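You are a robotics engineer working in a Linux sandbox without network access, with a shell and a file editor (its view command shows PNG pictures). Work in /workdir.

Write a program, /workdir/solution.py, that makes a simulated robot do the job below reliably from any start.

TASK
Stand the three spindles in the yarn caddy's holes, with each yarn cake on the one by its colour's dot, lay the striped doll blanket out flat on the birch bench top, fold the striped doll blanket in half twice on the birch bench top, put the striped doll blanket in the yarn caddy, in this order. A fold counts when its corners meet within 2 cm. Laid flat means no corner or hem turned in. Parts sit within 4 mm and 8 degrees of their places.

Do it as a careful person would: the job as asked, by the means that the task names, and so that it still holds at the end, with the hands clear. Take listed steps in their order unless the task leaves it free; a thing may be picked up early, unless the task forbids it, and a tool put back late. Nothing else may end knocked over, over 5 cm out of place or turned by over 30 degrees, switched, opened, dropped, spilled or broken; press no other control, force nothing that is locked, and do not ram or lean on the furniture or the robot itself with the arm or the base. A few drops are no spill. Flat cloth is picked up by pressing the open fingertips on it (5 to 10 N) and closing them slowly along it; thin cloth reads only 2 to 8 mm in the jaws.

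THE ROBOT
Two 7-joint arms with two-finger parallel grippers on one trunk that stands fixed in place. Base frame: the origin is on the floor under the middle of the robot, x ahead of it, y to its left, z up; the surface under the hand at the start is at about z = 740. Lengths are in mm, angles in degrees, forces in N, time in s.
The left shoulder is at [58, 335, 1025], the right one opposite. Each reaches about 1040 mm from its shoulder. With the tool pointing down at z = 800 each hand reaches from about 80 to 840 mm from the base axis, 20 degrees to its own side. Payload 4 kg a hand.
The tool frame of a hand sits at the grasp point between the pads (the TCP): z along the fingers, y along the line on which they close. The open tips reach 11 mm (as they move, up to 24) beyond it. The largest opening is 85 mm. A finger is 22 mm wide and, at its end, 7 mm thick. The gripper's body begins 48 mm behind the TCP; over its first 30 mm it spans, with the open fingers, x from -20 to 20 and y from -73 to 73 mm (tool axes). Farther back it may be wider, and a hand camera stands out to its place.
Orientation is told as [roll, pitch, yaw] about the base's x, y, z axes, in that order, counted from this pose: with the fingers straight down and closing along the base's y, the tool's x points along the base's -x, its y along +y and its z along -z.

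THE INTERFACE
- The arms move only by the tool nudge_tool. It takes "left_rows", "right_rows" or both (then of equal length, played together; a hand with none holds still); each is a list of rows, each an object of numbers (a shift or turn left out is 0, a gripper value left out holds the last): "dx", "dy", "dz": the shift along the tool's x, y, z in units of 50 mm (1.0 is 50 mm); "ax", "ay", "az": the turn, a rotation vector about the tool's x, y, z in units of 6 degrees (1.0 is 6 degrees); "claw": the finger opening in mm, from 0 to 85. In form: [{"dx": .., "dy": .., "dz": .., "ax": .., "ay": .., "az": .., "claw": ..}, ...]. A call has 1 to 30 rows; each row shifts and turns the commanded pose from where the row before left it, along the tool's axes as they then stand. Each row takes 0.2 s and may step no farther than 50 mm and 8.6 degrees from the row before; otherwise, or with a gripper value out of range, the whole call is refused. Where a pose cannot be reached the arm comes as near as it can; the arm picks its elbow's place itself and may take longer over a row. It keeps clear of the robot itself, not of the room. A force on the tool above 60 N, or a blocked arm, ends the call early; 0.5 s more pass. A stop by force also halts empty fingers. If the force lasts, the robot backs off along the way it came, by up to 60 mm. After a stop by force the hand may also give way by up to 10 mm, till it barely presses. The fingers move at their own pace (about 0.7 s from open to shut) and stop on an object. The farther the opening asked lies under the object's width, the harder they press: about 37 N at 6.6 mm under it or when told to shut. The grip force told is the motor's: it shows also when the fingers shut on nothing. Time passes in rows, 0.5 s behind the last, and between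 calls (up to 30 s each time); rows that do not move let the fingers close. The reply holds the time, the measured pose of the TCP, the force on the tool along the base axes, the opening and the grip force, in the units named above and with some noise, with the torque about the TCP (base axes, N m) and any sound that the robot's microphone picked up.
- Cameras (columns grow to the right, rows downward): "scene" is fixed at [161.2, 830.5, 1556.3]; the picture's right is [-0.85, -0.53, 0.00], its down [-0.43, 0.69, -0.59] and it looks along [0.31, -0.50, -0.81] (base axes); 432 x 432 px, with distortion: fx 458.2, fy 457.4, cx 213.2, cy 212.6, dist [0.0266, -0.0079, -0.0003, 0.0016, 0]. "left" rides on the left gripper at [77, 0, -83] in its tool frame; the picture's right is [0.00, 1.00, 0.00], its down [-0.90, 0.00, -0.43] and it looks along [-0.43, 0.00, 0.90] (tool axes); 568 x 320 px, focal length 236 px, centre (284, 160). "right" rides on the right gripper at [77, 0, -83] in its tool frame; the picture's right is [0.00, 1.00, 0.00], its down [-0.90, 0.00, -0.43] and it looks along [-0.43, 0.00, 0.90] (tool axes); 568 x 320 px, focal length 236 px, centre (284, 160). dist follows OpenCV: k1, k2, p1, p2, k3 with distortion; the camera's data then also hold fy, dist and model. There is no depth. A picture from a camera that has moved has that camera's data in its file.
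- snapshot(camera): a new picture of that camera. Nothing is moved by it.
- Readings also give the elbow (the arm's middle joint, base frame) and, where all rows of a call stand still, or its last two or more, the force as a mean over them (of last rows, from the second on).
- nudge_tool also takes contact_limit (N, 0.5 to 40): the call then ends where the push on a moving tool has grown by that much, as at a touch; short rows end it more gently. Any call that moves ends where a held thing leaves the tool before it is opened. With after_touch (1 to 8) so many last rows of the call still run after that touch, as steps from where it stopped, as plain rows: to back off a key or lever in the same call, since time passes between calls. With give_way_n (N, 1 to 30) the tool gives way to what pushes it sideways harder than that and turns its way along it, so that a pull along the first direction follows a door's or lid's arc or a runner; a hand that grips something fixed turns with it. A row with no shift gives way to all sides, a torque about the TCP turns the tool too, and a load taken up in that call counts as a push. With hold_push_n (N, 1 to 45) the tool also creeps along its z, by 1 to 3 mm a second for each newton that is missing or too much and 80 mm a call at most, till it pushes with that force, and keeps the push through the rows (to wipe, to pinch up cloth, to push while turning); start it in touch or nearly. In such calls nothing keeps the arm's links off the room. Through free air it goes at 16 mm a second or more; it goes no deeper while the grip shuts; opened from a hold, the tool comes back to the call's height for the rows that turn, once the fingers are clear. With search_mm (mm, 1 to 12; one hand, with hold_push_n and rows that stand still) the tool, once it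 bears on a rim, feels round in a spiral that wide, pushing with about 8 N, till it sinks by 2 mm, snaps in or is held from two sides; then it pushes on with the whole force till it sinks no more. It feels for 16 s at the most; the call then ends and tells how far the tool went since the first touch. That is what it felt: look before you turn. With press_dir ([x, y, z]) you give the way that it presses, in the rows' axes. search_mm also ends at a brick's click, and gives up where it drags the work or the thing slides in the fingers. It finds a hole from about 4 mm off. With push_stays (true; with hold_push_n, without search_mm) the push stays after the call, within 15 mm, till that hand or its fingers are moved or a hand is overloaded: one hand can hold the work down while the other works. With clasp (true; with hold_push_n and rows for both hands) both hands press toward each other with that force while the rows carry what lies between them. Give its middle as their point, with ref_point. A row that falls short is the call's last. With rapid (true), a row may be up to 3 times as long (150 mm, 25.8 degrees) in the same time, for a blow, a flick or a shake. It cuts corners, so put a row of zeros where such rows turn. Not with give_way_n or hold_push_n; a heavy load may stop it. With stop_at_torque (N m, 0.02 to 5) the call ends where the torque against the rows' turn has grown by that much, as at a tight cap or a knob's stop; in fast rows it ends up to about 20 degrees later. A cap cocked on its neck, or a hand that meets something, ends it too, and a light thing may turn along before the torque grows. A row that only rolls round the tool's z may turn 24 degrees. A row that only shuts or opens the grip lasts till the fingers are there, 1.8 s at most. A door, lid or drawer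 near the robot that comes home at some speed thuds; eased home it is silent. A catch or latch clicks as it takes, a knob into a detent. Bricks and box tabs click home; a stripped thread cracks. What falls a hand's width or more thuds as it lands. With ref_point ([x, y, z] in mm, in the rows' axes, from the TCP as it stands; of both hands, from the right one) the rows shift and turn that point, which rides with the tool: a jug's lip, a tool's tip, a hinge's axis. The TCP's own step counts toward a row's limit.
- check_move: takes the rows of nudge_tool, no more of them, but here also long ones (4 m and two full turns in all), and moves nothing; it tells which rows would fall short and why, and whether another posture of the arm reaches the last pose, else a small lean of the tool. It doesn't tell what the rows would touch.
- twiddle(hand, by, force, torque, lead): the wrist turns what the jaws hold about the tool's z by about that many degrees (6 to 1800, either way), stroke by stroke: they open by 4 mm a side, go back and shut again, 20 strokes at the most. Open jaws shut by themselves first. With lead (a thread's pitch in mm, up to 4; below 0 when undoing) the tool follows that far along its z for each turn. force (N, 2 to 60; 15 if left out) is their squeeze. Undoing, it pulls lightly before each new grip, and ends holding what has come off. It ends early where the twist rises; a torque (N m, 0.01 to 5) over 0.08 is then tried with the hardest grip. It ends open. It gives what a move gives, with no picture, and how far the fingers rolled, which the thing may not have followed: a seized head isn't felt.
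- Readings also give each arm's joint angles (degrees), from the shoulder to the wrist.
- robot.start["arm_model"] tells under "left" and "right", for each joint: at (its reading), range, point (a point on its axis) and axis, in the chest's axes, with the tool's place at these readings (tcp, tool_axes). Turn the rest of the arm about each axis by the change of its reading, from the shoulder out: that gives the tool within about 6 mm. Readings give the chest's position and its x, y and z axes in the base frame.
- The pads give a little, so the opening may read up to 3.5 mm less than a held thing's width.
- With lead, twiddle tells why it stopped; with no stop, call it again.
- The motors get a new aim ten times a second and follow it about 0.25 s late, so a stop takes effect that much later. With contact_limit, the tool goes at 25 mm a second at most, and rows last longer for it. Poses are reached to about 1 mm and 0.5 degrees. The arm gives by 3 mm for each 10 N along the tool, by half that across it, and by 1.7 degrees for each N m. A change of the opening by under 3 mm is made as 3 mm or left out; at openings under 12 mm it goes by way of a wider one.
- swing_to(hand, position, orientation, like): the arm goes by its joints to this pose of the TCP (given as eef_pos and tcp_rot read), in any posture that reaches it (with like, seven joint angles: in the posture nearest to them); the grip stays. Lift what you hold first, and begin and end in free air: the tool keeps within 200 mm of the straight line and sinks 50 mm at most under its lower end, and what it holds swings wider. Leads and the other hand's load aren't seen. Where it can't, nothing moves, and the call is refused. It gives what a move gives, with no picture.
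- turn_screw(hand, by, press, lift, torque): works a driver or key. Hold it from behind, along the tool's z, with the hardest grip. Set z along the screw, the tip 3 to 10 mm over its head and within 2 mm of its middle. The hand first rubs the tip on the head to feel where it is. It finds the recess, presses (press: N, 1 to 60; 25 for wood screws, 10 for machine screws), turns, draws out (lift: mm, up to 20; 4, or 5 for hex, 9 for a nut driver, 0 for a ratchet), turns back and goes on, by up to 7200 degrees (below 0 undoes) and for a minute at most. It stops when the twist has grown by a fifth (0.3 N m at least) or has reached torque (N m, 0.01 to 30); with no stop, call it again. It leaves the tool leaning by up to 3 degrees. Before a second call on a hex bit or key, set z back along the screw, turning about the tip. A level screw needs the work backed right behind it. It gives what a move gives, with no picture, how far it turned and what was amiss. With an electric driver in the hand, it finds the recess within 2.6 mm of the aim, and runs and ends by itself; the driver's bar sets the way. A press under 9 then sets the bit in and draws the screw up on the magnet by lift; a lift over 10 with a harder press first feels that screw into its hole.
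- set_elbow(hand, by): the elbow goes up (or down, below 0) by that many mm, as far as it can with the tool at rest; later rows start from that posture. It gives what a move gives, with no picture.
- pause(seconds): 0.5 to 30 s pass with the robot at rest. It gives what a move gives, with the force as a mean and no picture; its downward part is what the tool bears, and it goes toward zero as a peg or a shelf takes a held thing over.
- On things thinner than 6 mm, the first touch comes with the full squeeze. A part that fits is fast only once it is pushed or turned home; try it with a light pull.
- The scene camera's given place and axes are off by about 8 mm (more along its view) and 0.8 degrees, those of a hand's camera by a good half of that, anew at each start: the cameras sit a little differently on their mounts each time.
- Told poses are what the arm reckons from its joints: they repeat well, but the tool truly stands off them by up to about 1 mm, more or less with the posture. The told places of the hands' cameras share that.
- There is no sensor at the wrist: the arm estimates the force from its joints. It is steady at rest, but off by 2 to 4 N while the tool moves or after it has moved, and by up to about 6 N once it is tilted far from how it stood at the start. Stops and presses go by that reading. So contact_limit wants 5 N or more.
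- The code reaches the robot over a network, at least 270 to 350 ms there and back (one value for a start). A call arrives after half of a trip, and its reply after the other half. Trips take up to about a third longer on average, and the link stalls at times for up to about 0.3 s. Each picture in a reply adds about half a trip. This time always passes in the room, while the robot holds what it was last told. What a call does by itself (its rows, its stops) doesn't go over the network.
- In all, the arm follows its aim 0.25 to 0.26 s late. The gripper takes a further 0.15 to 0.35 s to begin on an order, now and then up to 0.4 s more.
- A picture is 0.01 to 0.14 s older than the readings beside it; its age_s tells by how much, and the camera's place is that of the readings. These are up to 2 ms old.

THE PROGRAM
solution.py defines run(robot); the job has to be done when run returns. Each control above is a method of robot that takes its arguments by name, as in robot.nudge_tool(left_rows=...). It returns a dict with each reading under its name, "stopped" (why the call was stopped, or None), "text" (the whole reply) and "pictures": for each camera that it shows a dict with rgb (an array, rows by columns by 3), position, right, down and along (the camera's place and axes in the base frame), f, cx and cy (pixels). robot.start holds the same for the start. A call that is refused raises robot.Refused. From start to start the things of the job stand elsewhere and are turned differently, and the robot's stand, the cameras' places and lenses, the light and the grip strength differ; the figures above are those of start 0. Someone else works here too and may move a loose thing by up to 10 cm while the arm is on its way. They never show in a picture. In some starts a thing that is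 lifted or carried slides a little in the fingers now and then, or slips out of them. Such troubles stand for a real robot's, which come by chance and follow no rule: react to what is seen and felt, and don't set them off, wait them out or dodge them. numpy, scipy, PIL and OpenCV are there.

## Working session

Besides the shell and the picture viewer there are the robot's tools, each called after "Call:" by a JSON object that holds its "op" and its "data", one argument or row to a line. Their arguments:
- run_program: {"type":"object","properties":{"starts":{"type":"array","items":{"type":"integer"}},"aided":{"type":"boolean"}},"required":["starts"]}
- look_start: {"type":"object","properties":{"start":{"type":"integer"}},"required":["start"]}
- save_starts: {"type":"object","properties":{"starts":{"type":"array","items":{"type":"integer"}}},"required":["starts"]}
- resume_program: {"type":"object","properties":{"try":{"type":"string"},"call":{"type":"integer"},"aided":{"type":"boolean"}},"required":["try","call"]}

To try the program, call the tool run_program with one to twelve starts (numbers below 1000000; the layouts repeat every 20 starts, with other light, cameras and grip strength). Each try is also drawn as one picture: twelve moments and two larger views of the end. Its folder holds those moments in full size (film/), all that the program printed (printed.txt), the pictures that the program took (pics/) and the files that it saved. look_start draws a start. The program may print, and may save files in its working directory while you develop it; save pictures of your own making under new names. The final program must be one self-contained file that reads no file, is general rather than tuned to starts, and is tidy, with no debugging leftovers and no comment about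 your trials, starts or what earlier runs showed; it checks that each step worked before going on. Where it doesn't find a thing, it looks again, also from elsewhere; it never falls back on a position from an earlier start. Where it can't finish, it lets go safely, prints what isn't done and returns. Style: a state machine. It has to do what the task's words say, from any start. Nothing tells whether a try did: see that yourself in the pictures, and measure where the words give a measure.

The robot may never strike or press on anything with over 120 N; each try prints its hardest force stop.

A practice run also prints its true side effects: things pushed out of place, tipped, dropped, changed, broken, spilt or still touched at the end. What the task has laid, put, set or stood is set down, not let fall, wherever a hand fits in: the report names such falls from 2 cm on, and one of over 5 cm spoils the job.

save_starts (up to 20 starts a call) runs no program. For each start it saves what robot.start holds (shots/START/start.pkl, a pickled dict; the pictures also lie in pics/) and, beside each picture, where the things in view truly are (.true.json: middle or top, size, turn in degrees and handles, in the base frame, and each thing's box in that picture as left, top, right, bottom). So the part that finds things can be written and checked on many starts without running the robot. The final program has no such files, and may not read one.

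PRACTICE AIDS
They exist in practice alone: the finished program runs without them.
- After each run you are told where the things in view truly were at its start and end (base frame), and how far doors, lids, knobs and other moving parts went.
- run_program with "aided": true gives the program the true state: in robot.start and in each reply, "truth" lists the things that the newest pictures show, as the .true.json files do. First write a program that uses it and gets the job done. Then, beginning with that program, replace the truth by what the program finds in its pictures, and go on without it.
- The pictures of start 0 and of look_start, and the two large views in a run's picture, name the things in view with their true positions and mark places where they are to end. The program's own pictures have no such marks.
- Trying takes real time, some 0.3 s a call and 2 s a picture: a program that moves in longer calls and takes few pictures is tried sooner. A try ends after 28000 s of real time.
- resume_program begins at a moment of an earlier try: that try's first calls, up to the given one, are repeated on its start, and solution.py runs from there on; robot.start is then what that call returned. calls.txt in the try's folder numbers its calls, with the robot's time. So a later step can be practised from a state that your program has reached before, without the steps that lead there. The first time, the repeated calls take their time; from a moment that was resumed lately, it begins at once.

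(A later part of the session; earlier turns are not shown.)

```bash
cd /workdir && cat src/c_parts.py src/d_caddy.py
```

```text
# ---------------------------------------------------------------- spindles and cakes in pictures

SPINDLE_LENGTH, SPINDLE_RADIUS, TENON_LENGTH, TENON_RADIUS = 85.0, 5.5, 19.0, 4.0
SPINDLE_TINT = np.float32([0, -3, 2])
SPINDLE_TOP = BLOCK_TOP + SPINDLE_LENGTH - TENON_LENGTH
CAKE_RADIUS, CAKE_HEIGHT = 27.0, 40.0


def dark_band(profile, widths, play):
    """The dark band near the middle of a profile (0.5 mm a sample) with the sharpest edges: offset and weaker edge."""
    places = (np.arange(len(profile)) - (len(profile) - 1) / 2) * 0.5
    profile = ndimage.grey_opening(profile, 13)
    offset, width = np.meshgrid(np.arange(-play, play + 0.05, 0.1), widths)
    rises = [np.interp(offset + side * (width / 2 + 1.2), places, profile)
             - np.interp(offset + side * (width / 2 - 1.2), places, profile) for side in (1, -1)]
    best = np.unravel_index((rises[0] + rises[1]).argmax(), offset.shape)
    return offset[best], min(rises[0][best], rises[1][best])


def fit_spindle(view, middle, angle):
    """Refine a lying spindle: its middle and the bearing of its tenon, or None where it is none."""
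    shaft, tenon = 2 * SPINDLE_RADIUS + np.arange(0.25, 2.3, 0.25), 2 * TENON_RADIUS + np.arange(0, 1.3, 0.25)
    stations = np.array([-18, -6, 6, 18])
    for play in (5, 2, 1):
        plan = Plan(view, middle, middle[2], 64, 0.5, angle)
        along, across = np.moveaxis((plan.points - middle[:2]) @ plan.axes.T, -1, 0)
        light = np.sqrt(plan.rgb[..., 1] / np.median(plan.rgb[..., 1][(abs(across) < 14) & (abs(along) < 40)]))

        def section(station):
            return light[abs(along[:, 0] - station) < 5].mean(0)

        offsets, edges = np.array([dark_band(section(station), shaft, play) for station in stations]).T
        beside_gloss = np.percentile(light[:, abs(across[0]) < 4], 20, axis=1)
        slide, end_edge = dark_band(beside_gloss, SPINDLE_LENGTH + np.arange(-1, 10, 0.5), 3 * play)
        slope, offset = np.polyfit(stations, offsets, 1)
        middle, angle = middle + at([slide, offset] @ plan.axes, 0), angle + math.degrees(slope)
    ahead, behind = (dark_band(section(end), tenon, 0.8)[1] - dark_band(section(end), shaft, 0.8)[1] for end in (32, -32))
    body, beside = (abs(along) < 38) & (abs(across) < 3), (abs(along) < 38) & (abs(abs(across) - 12) < 3)
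    red, green, blue = np.median(plan.log[body], 0) - np.percentile(plan.log[beside], 70, axis=0)
    log('   spindle?', middle, round(angle, 1), round(plan.seen[body].mean(), 2), (np.r_[edges, end_edge, ahead, behind, red, green, blue] * 100).astype(int))  #DBG
    if (plan.seen[body].all() and min(end_edge, edges.min()) > 0.06 and abs(ahead - behind) > 0.04
            and green < -0.2 and blue > green and abs(red - green) < 0.3):
        return middle, angle + (180 if behind > ahead else 0)
    return None


def lying_spindles(view, middle, reach, floor_at):
    """Spindles that lie around a point: middle and bearing of the tenon.  floor_at tells the height under a point."""
    level, hits = TRAY_FLOOR + SPINDLE_RADIUS, []
    for angle in range(0, 180, 10):
        plan = Plan(view, middle, level, reach, 1.5, angle)
        tint = cv2.blur(plan.log @ SPINDLE_TINT, (3, 15))
        ridge = (tint - np.maximum(np.roll(tint, 7, 1), np.roll(tint, -7, 1))) * plan.seen
        stretch = np.minimum(ridge, np.minimum(np.roll(ridge, 16, 0), np.roll(ridge, -16, 0)))
        beyond = np.maximum(np.maximum(np.roll(ridge, 38, 0), np.roll(ridge, -38, 0)), 0)
        score = cv2.blur(stretch - 0.5 * beyond, (1, 9))
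        hits += [(float(plan.read(score, place)), place, angle) for place in plan.peaks(score, 0.2, 9, 5)]
    found, tried = [], []
    for _, place, angle in sorted(hits, key=lambda hit: -hit[0]):
        if len(tried) < 10 and all(gap_to_segment(place, *ends) > 7 for ends in tried):
            tried.append((place - 40 * toward(angle), place + 40 * toward(angle)))
            fit = fit_spindle(view, view.on_level(view.pixels(at(place, level)), floor_at(place) + SPINDLE_RADIUS), angle)
            if fit and all(norm(fit[0] - other) > 8 for other, _ in found):
                found.append(fit)
    return found


def yarn_mask(view, colours, kind):
    """Where colours, given as logs, are those of one yarn."""
    red, green, blue = np.moveaxis(colours, -1, 0)
    if kind == 'blue':
        return blue - red > 0.3
    if kind == 'pink':
        return (red - green > 0.25) & (blue > green + 0.03)
    wood = np.percentile((view.log[..., 0] - view.log[..., 2])[view.clear > 0], 65)
    return (red - blue < wood - 0.13) & (abs(red - green) < 0.25) & (blue - red < 0.15)


def cake_core(view, colour, top, play):
    """The middle of an upright cake's top, looked for near a place; None where it is not there."""
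    plan = Plan(view, top, top[2], play + 22, 0.5)
    spot = spot_middle(plan, f'{colour} core', play)
    if spot is None:
        return None
    ring = (abs(np.linalg.norm(plan.points - spot, axis=-1) - 16) < 4) & plan.seen
    share = yarn_mask(view, plan.log[ring], colour).mean()
    log('   cake?', colour, spot, round(share, 2))  #DBG
    return at(spot, top[2]) if share > 0.85 else None


def upright_cake(view, colour, middle, reach, floor_at):
    """The middle of the top of a cake that stands around a point, or None."""
    level = TRAY_FLOOR + CAKE_HEIGHT
    plan = Plan(view, middle, level, reach)
    yarn = plan.ring_mean(yarn_mask(view, plan.log, colour).astype(np.float32), 12, 20)
    for place in plan.peaks(mark_contrast(plan, f'{colour} core') * (yarn > 0.6), 0.25, 12, 4):
        top = cake_core(view, colour, view.on_level(view.pixels(at(place, level)), floor_at(place) + CAKE_HEIGHT), 3)
        if top is not None:
            return top
    return None


def shaft_contrast(view, hole):
    """How much darker than what is beside it an upright shaft over a hole shows, from its foot up."""
    side = at(left_of(unit(hole - view.place[:2])), 0)
    shaft = np.array([at(hole, z) for z in np.arange(BLOCK_TOP + 8, SPINDLE_TOP - 8, 4)])
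    green = view.log[..., 1]
    inside = np.min([view.read(green, shaft + offset * side) for offset in (-3.5, 3.5)], axis=0)
    outside = np.max([view.read(green, shaft + offset * side) for offset in (-9, 9)], axis=0)
    return outside - inside


def spindle_stands(view, hole):
    log('   stands?', np.round(shaft_contrast(view, hole), 1))  #DBG
    return np.mean(shaft_contrast(view, hole) > 0.2) > 0.7


def cake_sits(view, hole, colour, expected):
    """Whether a cake of this colour shows round the spindle in a hole.

    Bare wood in glare looks like cream yarn, so a cake that is not expected also has to hide the spindle's foot.
    """
    plan = Plan(view, hole, BLOCK_TOP + CAKE_HEIGHT, 24)
    ring = (abs(np.linalg.norm(plan.points - hole, axis=-1) - 17) < 4) & plan.seen
    log('   sits?', colour, ring.sum(), yarn_mask(view, plan.log[ring], colour).mean())  #DBG
    return (ring.sum() > 300 and yarn_mask(view, plan.log[ring], colour).mean() > 0.7
            and shaft_contrast(view, hole)[:3].min() < (1.0 if expected else 0.5))


def column(middle, radius, low, high):
    """Points on an upright cylinder."""
    count = max(4, round(radius * 0.8))
    return np.array([at(middle[:2] + radius * toward(360 * step / count), z)
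                     for step in range(count) for z in np.arange(high, low, -8.0)])


def rod(middle, angle):
    """Points on a lying spindle."""
    return np.array([middle + at(along * toward(angle) + across * toward(angle + 90), 2)
                     for along in np.linspace(-42, 42, 12) for across in (-5, 5)])


# ---------------------------------------------------------------- setting up the caddy

HAND = 'left'
CADDY_SEARCH = ((450, 500), (450, 250), (600, 700), (300, 700), (650, 400), (450, 0))
PART_SEARCH = ((0, -150), (0, 40), (170, -120), (-170, -120), (0, -330))
CLOSE_LOOKS = ((35, 80), (15, 100), (55, 100))
SPINDLE_TILT, SPINDLE_OPENING = 10.0, 34.0
CAKE_OPENING = 74.0
LEAST_BENCH_END = 800.0


class Load:
    """A part in the hand: where it was taken, how wide the fingers stood round it, and a point of it in the tool's frame."""

    def __init__(self, caddy, grasp, opening, point):
        self.caddy, self.grasp, self.opening, self.point = caddy, grasp, opening, point

    def way_back(self, caddy):
        """The pose that it was taken in, moved along with the caddy if it came from there."""
        if self.caddy.beyond(self.grasp) > 0:
            return self.grasp
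        place = at(caddy.point(*self.caddy.own(self.grasp)), self.grasp[2])
        return pose(place, self.grasp[3] + caddy.angle - self.caddy.angle, *self.grasp[4:])


class CaddyWork:
    """The states that stand the spindles in their holes and put the cakes on them."""

    def __init__(self, body, eyes):
        self.body, self.eyes = body, eyes
        self.caddy = None
        self.bench_end = LEAST_BENCH_END
        self.spindle_in = [False] * 3
        self.cake_on = [False] * 3
        self.spindles, self.cakes = [], {}
        self.load = None
        self.setbacks = 0

    def undone(self):
        return [step for step, done in (('stand the spindles in the holes', self.spindle_in),
                                        ('put each cake on its spindle', self.cake_on)) if not all(done)]

    def start(self):
        self.body.park('right')
        return self.inspect if self.caddy and self.setbacks % 3 < 2 else self.find

    def let_go(self):
        """Set a part that is still held back down where it came from."""
        body, load = self.body, self.load
        self.setbacks += 1
        body.rise(HAND, max(20, 915 - body.aim[HAND][2]))
        if load and body.opening(HAND) > 5:
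            grasp = load.way_back(self.caddy)
            body.travel(HAND, shifted(grasp, 45 * UP), 915)
            body.move({HAND: [grasp]}, pace=5, contact_limit=8)
            body.grip(load.opening, HAND)
            body.rise(HAND, 80)
        self.load = None
        return self.start

    # ---- looking

    def find(self):
        """Find the bench's end, the caddy and, on its marks, how the camera sits."""
        order = self.caddy.colours if self.caddy else None
        for middle in CADDY_SEARCH:
            view = self.eyes.look_at(HAND, at(middle, BLOCK_TOP), 430, -20)
            self.bench_end = self.body.chain[HAND].wall = max(self.bench_end, bench_end(view))
            caddy = find_caddy(view, middle, 380, order)
            if caddy:
                break
        else:
            raise Setback('the caddy does not show')
        sightings, aside = [], 20 * (self.setbacks % 2)
        for twist, distance in ((135, 200), (70, 250), (-70, 200), (-135, 250)):
            view = self.eyes.look_at(HAND, at(caddy.point(0, -18), BLOCK_TOP), distance + aside, twist + aside)
            seen = find_caddy(view, caddy.origin, 160, order)
            marks = read_marks(view, seen) if seen else []
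            if len(marks) >= (3 if order else 5):
                caddy = seen
                sightings.append((view, marks, seen.colours))
        if len(sightings) < 3 or any(colours != caddy.colours for *_, colours in sightings):
            raise Setback("the caddy's marks do not show well")
        sightings = [sighting[:2] for sighting in sightings]
        self.eyes.align([view for view, _ in sightings])
        caddy, mount, miss = fit_caddy(caddy, sightings, np.zeros(6))
        log('caddy', caddy.origin, round(caddy.angle, 1), 'mount', mount, 'miss %.2f' % miss, 'offset', self.eyes.offset)  #DBG
        log('wall', self.bench_end)  #DBG
        if miss > 0.6:
            raise Setback('the views of the caddy disagree')
        self.caddy, self.eyes.mount[HAND] = caddy, mount
        return self.inspect

    def track(self, view):
        """Follow the caddy, should it have been moved.  Returns whether its marks show."""
        for afresh in (False, True):
            guess = find_caddy(view, self.caddy.origin, 240, self.caddy.colours) if afresh else self.caddy
            marks = read_marks(view, guess) if guess else []
            if len(marks) < 3:
                continue
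            caddy, _, miss = fit_caddy(guess, [(view, marks)])
            moved = max(norm(caddy.hole(index) - self.caddy.hole(index)) for index in range(3))
            log('   track', afresh, len(marks), 'moved %.1f miss %.2f' % (moved, miss))  #DBG
            if miss < 1.5:
                self.caddy = caddy if moved > 3 else self.caddy
                return True
        log('   track FAILED')  #DBG
        return False

    def stands_still(self, goal):
        """Look, on the loaded hand's way to a pose, whether the caddy stands where it did."""
        before, twist = self.caddy, wrap(self.body.chain[HAND].twist(goal))
        for distance, turn in ((310, 0), (400, 60), (400, 120)):
            view = self.eyes.look_at(HAND, at(before.point(0, -25), BLOCK_TOP), distance,
                                     twist - math.copysign(turn, twist), loaded=True)
            if self.track(view):
                return self.caddy is before
        raise Setback('the caddy does not show')

    def locate(self):
        """A view of the whole caddy, wherever it now stands."""
        for _ in range(3):
            before = self.caddy
            view = self.eyes.look_at(HAND, at(before.point(0, -125), TRAY_FLOOR), 390)
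            if not self.track(view):
                self.find()
            elif norm(self.caddy.origin - before.origin) < 40:
                return view
        raise Setback('the caddy does not show')

    def inspect(self):
        """See what is in place, find the loose parts and choose what comes next."""
        view = self.locate()
        for index, colour in enumerate(self.caddy.colours):
            hole = self.caddy.hole(index)
            self.cake_on[index] = self.spindle_in[index] and cake_sits(view, hole, colour, self.cake_on[index])
            bare = spot_middle(Plan(view, hole, BLOCK_TOP, 19, 0.5), 'hole', 3) is not None
            log('   hole', index, 'memory', self.spindle_in[index], 'bare', bare, 'stands', spindle_stands(view, hole), 'cake', self.cake_on[index])  #DBG
            self.spindle_in[index] = (self.cake_on[index] or spindle_stands(view, hole)
                                      or self.spindle_in[index] and not bare)
        if all(self.cake_on):
            self.spindles, self.cakes = [], {}
            return None
        for count, own in enumerate(PART_SEARCH):
            middle = self.caddy.point(*own)
            if count:
                view = self.eyes.look_at(HAND, at(middle, TRAY_FLOOR), 360, (-90, 90)[(count + self.setbacks) % 2])
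            self.find_parts(view, middle)
            if self.cakes if all(self.spindle_in) else self.spindles:
                return self.pick_cake if all(self.spindle_in) else self.pick_spindle
        raise Setback('a spindle or cake does not show')

    def find_parts(self, view, middle):
        floor_at = self.caddy.floor_at
        self.spindles = [] if all(self.spindle_in) else lying_spindles(view, middle, 260, floor_at)
        tops = {colour: upright_cake(view, colour, middle, 260, floor_at)
                for colour, done in zip(self.caddy.colours, self.cake_on) if not done}
        self.cakes = {colour: top for colour, top in tops.items() if top is not None}
        log('parts', len(self.spindles), list(self.cakes))  #DBG

    def obstacles(self, without=None):
        """Points on the caddy and on the things in and around it, but for the thing at one place."""
        things = [(top, column(top, CAKE_RADIUS, top[2] - CAKE_HEIGHT, top[2])) for top in self.cakes.values()]
        things += [(middle, rod(middle, angle)) for middle, angle in self.spindles]
        for index in range(3):
            hole = self.caddy.hole(index)
            if self.spindle_in[index]:
                things.append((hole, column(hole, SPINDLE_RADIUS, BLOCK_TOP, SPINDLE_TOP)))
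            if self.cake_on[index]:
                things.append((hole, column(hole, CAKE_RADIUS, BLOCK_TOP, BLOCK_TOP + CAKE_HEIGHT)))
        kept = [points for place, points in things if without is None or norm(place[:2] - without[:2]) > 6]
        return np.vstack([self.caddy.solid(), *kept])

    def seat(self, goal):
        """Lower what is held until it bears; where that is on a rim, feel round for the way in."""
        body = self.body
        bears = body.move({HAND: [shifted(goal, -10 * UP)]}, pace=2.5, contact_limit=8)
        if bears and body.measured(HAND)[2] > goal[2] + 2:
            body.feel_in(HAND, -UP)
        log('   seat', bears and bears[:60], (body.measured(HAND) - goal)[:3])  #DBG
        if not -6 < body.measured(HAND)[2] - goal[2] < 8:
            raise Setback('a part does not go home')

    # ---- spindles

    @staticmethod
    def spindle_grasp(middle, angle, roll):
        """The pose that takes a lying spindle near its head, and the place of its tenon's end in the tool's frame."""
        axis = at(toward(angle), 0)
        lowest = np.array([11.0, 0.0, tip_reach(2 * SPINDLE_RADIUS)])
        over_lowest = (SPINDLE_RADIUS - 0.6 - abs(roll) / 5) * UP @ axes_of(pose(middle, 0, -SPINDLE_TILT))
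        tool = holding(lowest + over_lowest, middle - 34 * axis, angle + 180, -SPINDLE_TILT, roll)
        return tool, (middle + SPINDLE_LENGTH / 2 * axis - tool[:3]) @ axes_of(tool)

    def choose_spindle(self):
        """The lying spindle, and the hand's roll about it, that leave the arm and the hand the most room."""
        choices = []
        for (middle, angle), roll in itertools.product(self.spindles, (0, 6, -6, 12, -12)):
            grasp, _ = self.spindle_grasp(middle, angle, roll)
            room = hand_clearance(grasp, SPINDLE_OPENING, self.obstacles(middle))
            ease = self.body.chain[HAND].ease(grasp)
            if room > 1 and ease > 1:
                choices.append((min(room, 8) + min(ease, 8) + ease / 8 - abs(roll) / 2, middle, angle, roll))
        if not choices:
            raise Setback('no spindle can be taken')
        return max(choices, key=lambda choice: choice[0])[1:]

    def choose_hole(self, end):
        """The next hole, in the order that leaves the most room for all of them, and the heading to come with."""
        chain, points = self.body.chain[HAND], self.obstacles()
        empty = [index for index in range(3) if not self.spindle_in[index]]
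        shafts = {index: column(self.caddy.hole(index), SPINDLE_RADIUS, BLOCK_TOP, SPINDLE_TOP) for index in empty}
        ways = []
        for index, heading in itertools.product(empty, range(0, 360, 10)):
            seat = holding(end, at(self.caddy.hole(index), BLOCK_TOP - TENON_LENGTH), heading, 90 - SPINDLE_TILT)
            room = hand_clearance(seat, SPINDLE_OPENING, points)
            ease = min(chain.ease(seat), chain.ease(at_height(seat, 915))) if room > 3 else 0
            if ease > 3:
                beside = {other: hand_clearance(seat, SPINDLE_OPENING, shafts[other]) for other in empty}
                ways.append((index, heading, min(ease, 22) - abs(wrap(chain.twist(seat))) / 60, room, beside))

        def best(index, earlier):
            rooms = [min([room, *(beside[other] for other in earlier)]) for *_, room, beside in ways]
            return max([(way[2] + min(room, 12), way[1]) for way, room in zip(ways, rooms)
                        if way[0] == index and room > 3], default=(-99, None))

        def worth(order):
            scores = [best(index, order[:count])[0] for count, index in enumerate(order)]
            return min(scores) + sum(scores) / 10

        order = max(itertools.permutations(empty), key=worth)
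        log('   holes', order, [best(index, order[:count]) for count, index in enumerate(order)])  #DBG
        heading = best(order[0], ())[1]
        if heading is None:
            raise Setback('no hole can be reached with a spindle')
        return order[0], heading

    def pick_spindle(self):
        body = self.body
        middle, angle, roll = self.choose_spindle()
        grasp, _ = self.spindle_grasp(middle, angle, roll)
        ahead, above = CLOSE_LOOKS[self.setbacks % 3]
        body.travel(HAND, shifted(grasp, at(ahead * toward(angle), above)), opening=85)
        fit = fit_spindle(self.eyes.look(HAND), middle, angle)
        if fit is None or abs(wrap(fit[1] - angle)) > 10:
            raise Setback('the spindle is not where it was seen')
        grasp, end = self.spindle_grasp(*fit, roll)
        self.spindles = [spindle for spindle in self.spindles if spindle[0] is not middle]
        self.take(Load(self.caddy, grasp, SPINDLE_OPENING, end), 0, 2 * SPINDLE_RADIUS)
        return self.stand_spindle

    def take(self, load, squeeze, width):
        """Go down round a part, shut the fingers to an opening, lift it, and see that something that wide is held."""
        body = self.body
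        body.go(HAND, np.r_[shifted(load.grasp, 42 * UP), load.opening])
        body.go(HAND, shifted(load.grasp, 5 * UP), contact_limit=12)
        body.settle(HAND, load.grasp)
        body.grip(squeeze, HAND)
        self.load = load
        body.go(HAND, shifted(load.grasp, 50 * UP))
        if abs(body.opening(HAND) - width + 0.5) > 3:
            raise Setback('the fingers do not hold the part')

    def stand_spindle(self):
        body, end = self.body, self.load.point
        index, heading = self.choose_hole(end)

        def over_hole(height):
            return holding(end, at(self.caddy.hole(index), BLOCK_TOP + height), heading, 90 - SPINDLE_TILT)

        if not self.stands_still(over_hole(0)):
            return self.stand_spindle
        body.travel(HAND, over_hole(78), 915)
        body.go(HAND, over_hole(14))
        body.settle(HAND, over_hole(10))
        self.eyes.look(HAND)  #DBG
        self.seat(over_hole(-TENON_LENGTH))
        body.grip(SPINDLE_OPENING, HAND)
        self.load = None
        body.go(HAND, over_hole(30))
        self.spindle_in[index] = True
        return self.inspect

    # ---- cakes

    def ways_to_hold(self, top, tilt):
        """Headings at which the hand fits round a cake with its top at a place: their worth, twist and heading."""
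        chain, points = self.body.chain[HAND], self.obstacles(top)
        for heading in range(0, 360, 15):
            tool = pose(top - 5 * UP, heading, tilt)
            room = hand_clearance(tool, CAKE_OPENING, points)
            ease = min(chain.ease(tool), chain.ease(at_height(tool, 910))) if room > 2 else 0
            if ease > 3:
                yield min(ease, 16) + 2 * min(room, 8), wrap(chain.twist(tool)), heading

    def choose_cake(self):
        """The next cake's hole, and the tilt and heading to take it with that leave the most room at both ends."""
        twist = self.body.chain[HAND].twist(self.body.aim[HAND])
        for index, colour in enumerate(self.caddy.colours):
            plans, goal = [], at(self.caddy.hole(index), BLOCK_TOP + CAKE_HEIGHT)
            for tilt in (0, -12, 12, -24) if colour in self.cakes else ():
                for take, put in itertools.product(self.ways_to_hold(self.cakes[colour], tilt), self.ways_to_hold(goal, tilt)):
                    turns = abs(take[1] - twist) / 40 + abs(put[1] - take[1]) / 15
                    plans.append((take[0] + put[0] - turns - abs(tilt) / 2, tilt, take[2]))
                if plans and max(plans)[0] > 54:
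                    break
            if plans:
                log('   cake plan', index, max(plans))  #DBG
                return index, *max(plans)[1:]
        raise Setback('no cake can be taken')

    def pick_cake(self):
        index, tilt, heading = self.choose_cake()
        colour = self.caddy.colours[index]
        top = self.cakes.pop(colour)
        ahead, above = CLOSE_LOOKS[self.setbacks % 3]
        self.body.travel(HAND, pose(top + at(-ahead * toward(heading), above - 5), heading, tilt), opening=85)
        top = cake_core(self.eyes.look(HAND), colour, top, 8)
        if top is None:
            raise Setback('the cake is not where it was seen')
        grasp = pose(top - 5 * UP, heading, tilt)
        self.take(Load(self.caddy, grasp, CAKE_OPENING, 5 * UP @ axes_of(grasp)), 40, 2 * CAKE_RADIUS)
        return functools.partial(self.thread_cake, index)

    def thread_cake(self, index):
        body, load = self.body, self.load
        tilt, twist = load.grasp[4], wrap(body.chain[HAND].twist(load.grasp))
        ways = list(self.ways_to_hold(at(self.caddy.hole(index), BLOCK_TOP + CAKE_HEIGHT), tilt))
        if not ways:
            raise Setback('the spindle cannot be reached with a cake')
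        heading = max(ways, key=lambda way: way[0] - abs(way[1] - twist) / 15)[2]

        def over_hole(bottom):
            return holding(load.point, at(self.caddy.hole(index), bottom + CAKE_HEIGHT), heading, tilt)

        if not self.stands_still(over_hole(BLOCK_TOP)):
            return functools.partial(self.thread_cake, index)
        body.travel(HAND, over_hole(SPINDLE_TOP + 14))
        body.settle(HAND, over_hole(SPINDLE_TOP + 10))
        self.eyes.look(HAND)  #DBG
        self.seat(over_hole(BLOCK_TOP))
        body.grip(CAKE_OPENING, HAND)
        self.load = None
        body.go(HAND, over_hole(SPINDLE_TOP))
        self.cake_on[index] = True
        return self.inspect
```

```bash
cd /workdir && cat src/e_cloth.py src/z_dev.py dev/st.py dev/r0.py dev/mk.sh dev/mk2.sh dev/r7.py dev/kinds.py
```

```text
# ---------------------------------------------------------------- the blanket in pictures

BLANKET_LENGTH, BLANKET_WIDTH, STRIPE = 337.0, 275.0, 37.5
RAGGED = 4.0               # what a wavy outline adds to the size between the corners
CRUMPLED, FLAT, HALVED, QUARTERED, STOWED = range(5)
# For each shape: the height of its rim, its least and greatest size across and along the stripes, its blue
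# stripes, and how far apart the tips of its outline may lie at a corner.
SHAPES = {FLAT: (3.0, (328, 343), (266, 283), 2, 14.0),
          HALVED: (9.0, (159, 176.5), (268, 289), 1, 21.0),
          QUARTERED: (16.0, (159, 176.5), (125, 150), 1, 21.5),
          STOWED: (16.0, (150, 186), (120, 160), 1, 40.0)}


def grown(mask, cells):
    return cv2.distanceTransform((~mask).astype(np.uint8), cv2.DIST_L2, 5) <= cells


def blobs(mask, least):
    """The connected parts of a mask that have some least number of cells, largest first."""
    _, labels, stats, _ = cv2.connectedComponentsWithStats(mask.astype(np.uint8))
    sizes = stats[1:, cv2.CC_STAT_AREA]
    return [labels == index + 1 for index in np.argsort(-sizes) if sizes[index] >= least]


class Stripes:
    """The blanket as a view shows it on a level: its pink and blue stripes, and the cloth that they span.

    Colours within the outline of some other thing, given as points on it, are left out.
    """

    def __init__(self, view, middle, level, other):
        self.view, self.middle, self.level, self.other = view, middle, level, other
        self.plan = plan = Plan(view, middle, level, 380)
        red, green, blue = np.moveaxis(cv2.GaussianBlur(plan.log, (0, 0), 1), -1, 0)
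        allowed = plan.seen.astype(np.uint8)
        outline = view.on_level(view.pixels(other), level)[:, :2] - plan.points[0, 0]
        cv2.fillConvexPoly(allowed, cv2.convexHull(outline[:, ::-1].astype(np.int32)), 0)
        glare = cv2.dilate(plan.rgb, np.ones((5, 5)))
        rosy = red - 2 * green + blue > np.interp(glare[..., 0], [235, 253], [0.42, 0.12])
        bluish = blue - red > np.interp(glare[..., 2], [235, 253], [0.42, 0.2])
        pink, blue = (sum(blobs(mask & (allowed > 0), 120), np.zeros_like(rosy))
                      for mask in (ndimage.binary_closing(rosy & (red > blue - 0.15), iterations=2), bluish & ~rosy))
        parts = blobs(~grown(~grown(pink | blue, 32), 30), 4000)
        self.cloth = next((part for part in parts if (part & pink).sum() > 800), np.zeros_like(pink))
        self.pink, self.blue = pink & self.cloth, blue & self.cloth
        self.found = bool(self.cloth.any())
        self.whole = self.found and bool(plan.seen[grown(self.cloth, 6)].all())
        self.points = plan.points[self.pink | self.blue]

    def centre(self):
        return (self.points.min(0) + self.points.max(0)) / 2

    def covers(self, mask, points):
        return self.plan.read(mask.astype(np.uint8), points) > 0.5

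    def has_moved(self, view):
        """Whether a newer view shows the stripes elsewhere, as far as both views see the same ground."""
        now = Stripes(view, self.middle, self.level, self.other)
        both = self.plan.seen & now.plan.seen
        old, new = ((stripes.pink | stripes.blue) & both for stripes in (self, now))
        strays = (old & ~grown(new, 14)).sum() + (new & ~grown(old, 14)).sum()
        log('   moved?', old.sum(), new.sum(), strays)  #DBG
        return strays > 400 + 0.3 * old.sum()

    def corners(self, shape, ground=BENCH):
        """The corners [end][side], if the blanket lies in this shape.  A folded one has its hems at end 0."""
        height, across_range, along_range, blue_stripes, widest_gap = SHAPES[shape]
        seen = Stripes(self.view, self.middle, ground + height, self.other)
        stripes = blobs(seen.blue, 1500)
        if not seen.whole or len(stripes) != blue_stripes:
            return None
        along = np.linalg.eigh(np.cov(seen.plan.points[stripes[0]].T))[1][:, 1]
        axes = np.array([left_of(along), along])
        across = seen.points @ axes[0]
        if np.median(seen.plan.points[stripes[0]] @ axes[0]) < (across.min() + across.max()) / 2:
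            axes[0] *= -1
        own = seen.points @ axes.T
        corners, gaps = np.zeros((2, 2, 2)), []
        for end, side in itertools.product((0, 1), repeat=2):
            outward = own * [2 * end - 1, 2 * side - 1]
            near = outward[np.linalg.norm(outward - outward[outward.sum(1).argmax()], axis=1) < 42]
            corners[end, side] = np.percentile(near, 99, axis=0) * [2 * end - 1, 2 * side - 1] @ axes
            gaps.append(norm(near[(near @ toward(25)).argmax()] - near[(near @ toward(65)).argmax()]))
        acrosses = np.r_[np.linalg.norm(corners[0] - corners[1], axis=1), np.ptp(own[:, 0]) - RAGGED]
        alongs = np.r_[np.linalg.norm(corners[:, 0] - corners[:, 1], axis=1), np.ptp(own[:, 1]) - RAGGED]
        filled = min(stripe.sum() for stripe in stripes) / (STRIPE * alongs[-1])
        turned_back = (seen.pink & grown(seen.blue, 22)).sum()
        log('   shape', shape, 'across', acrosses, 'along', alongs, 'cut', np.array(gaps), 'filled %.2f' % filled, 'back', turned_back)  #DBG
        self.rough = corners  #DBG
        fits = all(low <= size <= high for sizes, (low, high) in ((acrosses, across_range), (alongs, along_range))
                   for size in sizes)
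        return corners if fits and max(gaps) < widest_gap and filled > 0.7 and turned_back < 100 else None

    def hems(self):
        """Stretches of pink hem with bare ground beside them, best first; the cloth lies to their left."""
        stretches = []
        for stripe in blobs(self.pink, 1200):
            cells = cv2.findContours(stripe.astype(np.uint8), cv2.RETR_EXTERNAL, cv2.CHAIN_APPROX_NONE)[0][0][:, 0]
            line = ndimage.gaussian_filter1d(self.plan.points[cells[:, 1], cells[:, 0]], 3, axis=0, mode='wrap')
            way = np.r_[0, np.cumsum(np.linalg.norm(np.diff(line, axis=0), axis=1))]
            line = np.stack([np.interp(np.arange(way[-1]), way, axis) for axis in line.T], 1)
            ahead, behind = (np.arctan2(*(sign * (np.roll(line, -sign * 14, 0) - line)).T[::-1]) for sign in (1, -1))
            bend = wrap(np.degrees(ahead - behind))
            sharp = (bend > 52) & (bend == ndimage.maximum_filter1d(bend, 21, mode='wrap'))
            inward = np.c_[-np.sin(ahead) - np.sin(behind), np.cos(ahead) + np.cos(behind)] / 2
            free = ndimage.median_filter(~self.covers(self.cloth, line - 14 * inward), 15, mode='wrap') & ~sharp
            hemlike = self.covers(self.pink, line + 23 * inward) & ~self.covers(self.pink, line + 58 * inward)
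            order = np.roll(np.arange(len(line)), -free.argmin())
            for run, in ndimage.find_objects(ndimage.label(free[order])[0]):
                good = np.flatnonzero(hemlike[order[run]])
                if len(good) > 120 and np.ptp(good) > 175:
                    picked = order[run][good[0]:good[-1]]
                    open_behind = self.covers(self.blue, (line + 2.5 * STRIPE * inward)[picked]).mean()
                    stretches.append((len(picked) * (1 + open_behind), line[picked]))
        return [line for _, line in sorted(stretches, key=lambda stretch: -stretch[0])]

    def bands(self):
        """Straight stretches of any stripe, best first, each told like a hem by a line along one of its sides."""
        steps, stretches = np.arange(-240, 241, 3.0), []
        for mask, worth in ((self.pink, 1.0), (self.blue, 0.8)):
            depth = np.minimum(cv2.distanceTransform(mask.astype(np.uint8), cv2.DIST_L2, 5), 15)
            for angle in range(0, 180, 4):
                grid = self.centre() + steps[:, None, None] * toward(angle) + steps[:, None] * toward(angle + 90)
                inside = self.plan.read(depth, grid)
                total = np.cumsum(inside, 0)
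                runs = total - np.maximum.accumulate(total * (inside < 8), 0)
                last, row = np.unravel_index(runs.argmax(), runs.shape)
                first = np.flatnonzero(runs[:last + 1, row] == 0).max(initial=0)
                stretches.append((worth * runs.max(), grid[first, row], grid[last, row]))
        taken = []
        for _, start, end in sorted(stretches, key=lambda stretch: -stretch[0]):
            if norm(end - start) > 155 and all(gap_to_segment((start + end) / 2, *ends) > 25 for ends in taken):
                taken.append((start, end))
                line = start + np.arange(-8, norm(end - start) + 10)[:, None] * unit(end - start)
                side = STRIPE * left_of(unit(end - start))
                left, right = (self.covers(self.cloth, line + way * side).sum()
                               + 2 * self.covers(self.blue, line + 2 * way * side).sum() for way in (1, -1))
                yield line - side / 2 if left > right else line[::-1] + side / 2

    def tips(self, middle):
        """The pink places that stand out farthest from a point, each with the direction in which it points."""
        pink, cloth = self.plan.points[self.pink], self.plan.points[self.cloth]
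        while len(pink):
            tip = pink[np.linalg.norm(pink - middle, axis=1).argmax()]
            yield tip, tip - cloth[np.linalg.norm(cloth - tip, axis=1) < 60].mean(0)
            pink = pink[np.linalg.norm(pink - tip, axis=1) > 70]

    def clutter(self):
        """Points where something lies on the bench, told by its having a warmer hue than the wood."""
        plan = Plan(self.view, self.middle, BENCH, 520, 4)
        warmth = cv2.blur(plan.log[..., 0] - plan.log[..., 2], (3, 3))
        plain = plan.seen & (plan.rgb.max(-1) < 245) & ~self.covers(grown(self.cloth, 8), plan.points)
        odd = plain & (warmth > np.median(warmth[plain]) + 0.3)
        return plan.points[sum(blobs(odd, 60), np.zeros_like(odd))]




# ======== development only
import time as _time, pickle as _pickle, builtins as _b
np.set_printoptions(precision=1, suppress=True, linewidth=220)
ELBOW = False
_LOG = open('log.txt', 'w')
def log(*a):
    _b.print(*a, file=_LOG, flush=True)
class _Proxy:
    def __init__(s, r):
        s._r = r; s.Refused = r.Refused; s.start = dict(r.start); s.n = 0; s.t0 = _time.time(); s.last = r.start; s.truth = r.start.get('truth'); s.shots = []
        if 'left_eef_pos' not in s.start: s.start.update(r.pause(seconds=0.5)); s.last = s.start
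        s.start.setdefault('arm_model', _ARM); s.start.setdefault('chest position', [0, 0, 1024.7])
    def __getattr__(s, name):
        def call(**kw):
            t = _time.time()
            try: out = getattr(s._r, name)(**kw)
            except s._r.Refused as e:
                log('   !! refused', name, str(e)[:200]); raise
            s.n += 1
            if 'truth' in out: s.truth = out['truth']
            if 'left_eef_pos' in out:
                s.last = out
                hs = [h for h in HANDS if h + '_rows' in kw or kw.get('hand') == h] or ['left']
                for h in hs:
                    ax = Rotation.from_euler('xyz', out[h + '_tcp_rot'], degrees=True).as_matrix() @ TOLD_ZERO
                    log('   #%d %s %s' % (s.n, name[:5], h[0]), pose_from(out[h + '_eef_pos'], ax), 'F', np.array(out[h + '_force']), 'o', out[h + '_opening'], round(out[h + '_finger_force']),
                        'q', np.round(out[h + '_joint angles']).astype(int), *(['E', np.round(out[h + '_elbow']).astype(int)] if ELBOW else []), 't%.0f/%.0f' % (out['t'], _time.time() - s.t0), (out['stopped'] or '')[:150], 'SHORT ' + ' '.join(l[:260] for l in out['text'].split('\n') if 'out of reach' in l) if 'out of reach' in out['text'] else '',
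                        *[l[:200] for l in out['text'].split('\n') if 'sound' in l.lower() or 'heard' in l.lower()])
            elif name == 'snapshot':
                log('   #%d snap %s' % (s.n, kw['camera']))
                c = kw['camera']
                s.shots.append(dict(n=s.n, camera=c, truth=out.get('truth'), **{k: s.last.get(c + '_' + k) for k in ('eef_pos', 'tcp_rot', 'opening')}))
                _pickle.dump(s.shots, open('shots.pkl', 'wb'))
            return out
        return call
_run = run
def run(robot):
    global PX
    PX = _Proxy(robot)
    try: _run(PX)
    except Exception:
        import traceback; log(traceback.format_exc()); _b.print(traceback.format_exc()[-600:])
def truth(name):
    return [t if 'blanket' in name else (t['centre'], t['yaw'], t['tilt']) for t in (PX.truth or []) if t['name'] == name and 'centre' in t]
_ARM = {'left': {'at': [-17.81, 12.12, 21.39, 85.73, -4.41, 82.93, -140.68], 'range': [[-175.0, 175.0], [-126.0, 126.0], [-175.0, 175.0], [2.0, 145.0], [-175.0, 175.0], [-117.0, 117.0], [-175.0, 175.0]], 'point': [[60.0, 330.0, -128.4], [58.4, 335.1, 0.0], [98.5, 354.7, 205.7], [144.5, 363.3, 410.9], [308.6, 489.3, 384.9], [390.0, 555.8, 372.0], [390.2, 555.8, 204.5]], 'axis': [[0.0, 0.0, -1.0], [-0.3058, 0.9521, 0.0], [0.1999, 0.0642, 0.9777], [-0.6243, 0.7774, 0.0766], [0.7679, 0.6287, -0.1223], [-0.6335, 0.7738, 0.0003], [0.0004, 0.0007, -1.0]], 'slides': [False, False, False, False, False, False, False], 'tcp': [390.3, 555.9, 62.5], 'tool_axes': [[-1.0, 0.0003, -0.0004], [0.0003, 1.0, 0.0007], [0.0004, 0.0007, -1.0]]}, 'right': {'at': [53.64, 29.46, 1.87, 76.62, -0.92, 74.01, 128.25], 'range': [[-175.0, 175.0], [-126.0, 126.0], [-175.0, 175.0], [2.0, 145.0], [-175.0, 175.0], [-117.0, 117.0], [-175.0, 175.0]], 'point': [[60.0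, -330.0, -128.4], [64.3, -333.2, 0.0], [130.8, -253.7, 183.2], [187.1, -166.4, 366.3], [306.1, -5.2, 308.5], [369.0, 74.8, 279.2], [368.8, 74.7, 111.7]], 'axis': [[0.0, 0.0, 1.0], [-0.8053, 0.5928, 0.0], [-0.2915, -0.396, -0.8707], [-0.788, 0.6154, -0.0161], [-0.595, -0.7546, 0.2767], [-0.7854, 0.619, -0.0007], [0.0002, 0.0014, 1.0]], 'slides': [False, False, False, False, False, False, False], 'tcp': [368.8, 74.5, -30.3], 'tool_axes': [[-1.0, -0.0002, 0.0002], [-0.0002, 1.0, -0.0014], [-0.0002, -0.0014, -1.0]]}}
import sys,re,json,numpy as np
def C(l): return np.array(json.loads(l[l.index('[['):l.index(']]')+2]),float)
def sp(P):
    D=P[:,None]-P[None]; return '%.0f/%.0f'%(np.linalg.norm(D,axis=2).max(),np.linalg.norm(D[...,:2],axis=2).max())
for d in sys.argv[1:]:
    L=open(d+'/log.txt').read().split('\n'); last=None; cad=0
    for i,l in enumerate(L):
        if l.startswith('caddy '): cad=float(l.split(']')[1].split()[0])
        if l.startswith('CLOTH  [['): last=C(l)
        if l.startswith('SHAPE 3'): q=C(l); n=(q[2]+q[3]-q[0]-q[1]); n/=np.linalg.norm(n); before=last; o=np.argsort(before[:,2])
        if 'stow plan' in l: a=np.radians(cad+float(l.split('[')[0].split()[-1])); n2=np.array([np.cos(a),np.sin(a)])
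        if l.startswith('STOWED'):
            def rel(P,n,g):
                R=np.c_[(P[o,:2]-P[o,:2].mean(0))@np.array([[-n[1],n[0]],n]).T,P[o,2]-g]
                return ' '.join('(%3d %3d %2d)'%tuple(r) for r in R.round())+' '+sp(P)
            print(d[9:],rel(before,n,740),' -> ',rel(last,n2,746),l.split()[1])
MOST_STATES = 40
cat src/[a-w]_*.py dev/lay.py dev/$1 src/z_dev.py > solution.py; python3 -m py_compile solution.py
cd /workdir; python3 - "$1" <<'P'
import sys,glob
s=''.join(open(f).read() for f in sorted(glob.glob('src/[a-w]_*.py')))+open('dev/lay.py').read()+open('dev/'+sys.argv[1]).read().replace("exec(open('/workdir/dev/kinds.py').read())",open('dev/kinds.py').read())+open('src/z_dev.py').read()
open('solution.py','w').write(s)
P
python3 -m py_compile solution.py
STARTS = [0, 1, 2, 3, 4, 5, 6, 7, 8, 11, 13, 17]
exec(open('/workdir/dev/kinds.py').read())
_once = BlanketWork.fold_once
def fold_once(self):
    C = corners('flat'); o = np.argsort(C[:, 0]); n, f = (p[np.argsort(C[p, 1])] for p in (o[:2], o[2:])); self.order = [n[0], f[0], f[1], n[1]]
    return _once(self)
BlanketWork.fold_once = fold_once
def run(robot):
    body = Body(robot); eyes = Eyes(body); work = CaddyWork(body, eyes); bw = BlanketWork(body, eyes, work)
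    first = STARTS.index(layout()) + ROT
    body.park('right'); work.find()
    state = bw.survey; n = 0
    while state != bw.stow and n < 14:
        log('STATE', state.__name__); n += 1
        try: state = state()
        except Setback as e:
            log('SETBACK', e); state = bw.let_go
    if state != bw.stow: return
    order = bw.order; c = bw.corners; place = None
    for j in range(REPEATS):
        kind = list(KINDS)[(first + j * STEP) % len(KINDS)]; K = dict(BASE, **KINDS[kind]); log('KIND', kind); NIPS[4] = K['grip']
        inward = unit(c[1].sum(0) - c[0].sum(0)); corner = min(c[0], key=lambda corner: corner @ left_of(inward)); lat = left_of(inward)
        if place is None: place = corner + [10, 10], inward
        def rel(tag, corner, inward, look=True):
            if look: eyes.look('left')
            C = corners(tag)
            if C is None: return 0
            R = np.c_[(C[order, :2] - corner) @ np.array([left_of(inward), inward]).T, C[order, 2] - 740]
            D2 = np.linalg.norm(R[:, None, :2] - R[None, :, :2], axis=2).max()
            log('REL', kind, j, tag, R.round().astype(int).tolist(), '%.0f' % D2, body.opening('left')); return D2
        if rel('before', corner, inward, False) > 30: break
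        try:
            def nip(corner, inward): return Nip('left', corner + K['lat'] * left_of(inward), -toward(bearing(inward) + K['angle']), 1, 4, 0)
            take, put = nip(corner, inward), nip(*place)
            bw.shape = CRUMPLED; bw.pinch([take]); log('OPEN', body.opening('left'))
            b = take.bite
            body.go('left', *take.along([(b + 5, 45), (109, 135), (204, 235)]), pace=25)
            way = put.along([(179, 220), (166, 168), (b + 24, 65), *[(b + x, z) for x, z in K['end']]])
            body.go('left', at_height(way[0], 1060) + [0, 150, 0, 45, 0, 0], at_height(way[0], 1060), way[0], pace=25)
            body.go('left', *way[1:], pace=25); bw.way_down = {}; log('HELD', body.opening('left'))
            body.grip(K['open'], 'left')
            body.go('left', *[np.r_[stop, K['opens']] for stop in put.along(K['leave'])], pace=25)
        except Setback as e:
            log('SETBACK', e); bw.let_go()
        bw.stripes = bw.look(bw.place); bw.stripes.rough = None; bw.stripes.corners(QUARTERED); rel('after', *place, False)
        c = bw.stripes.rough
        if c is None: break
        bw.place = c.mean((0, 1))
ROT, REPEATS, STEP = 0, 5, 0
BASE = dict(lat=3, angle=42, grip=(58, 64, -4, 16, 28), end=((-26, 26), (-11, 4)), open=40, leave=((9, 29), (9, 110)), opens=50)
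KINDS = dict(B58={},
             B66=dict(grip=(66, 72, -4, 16, 28)),
             B60F=dict(grip=(60, 64, -4, 12, 18)))
```

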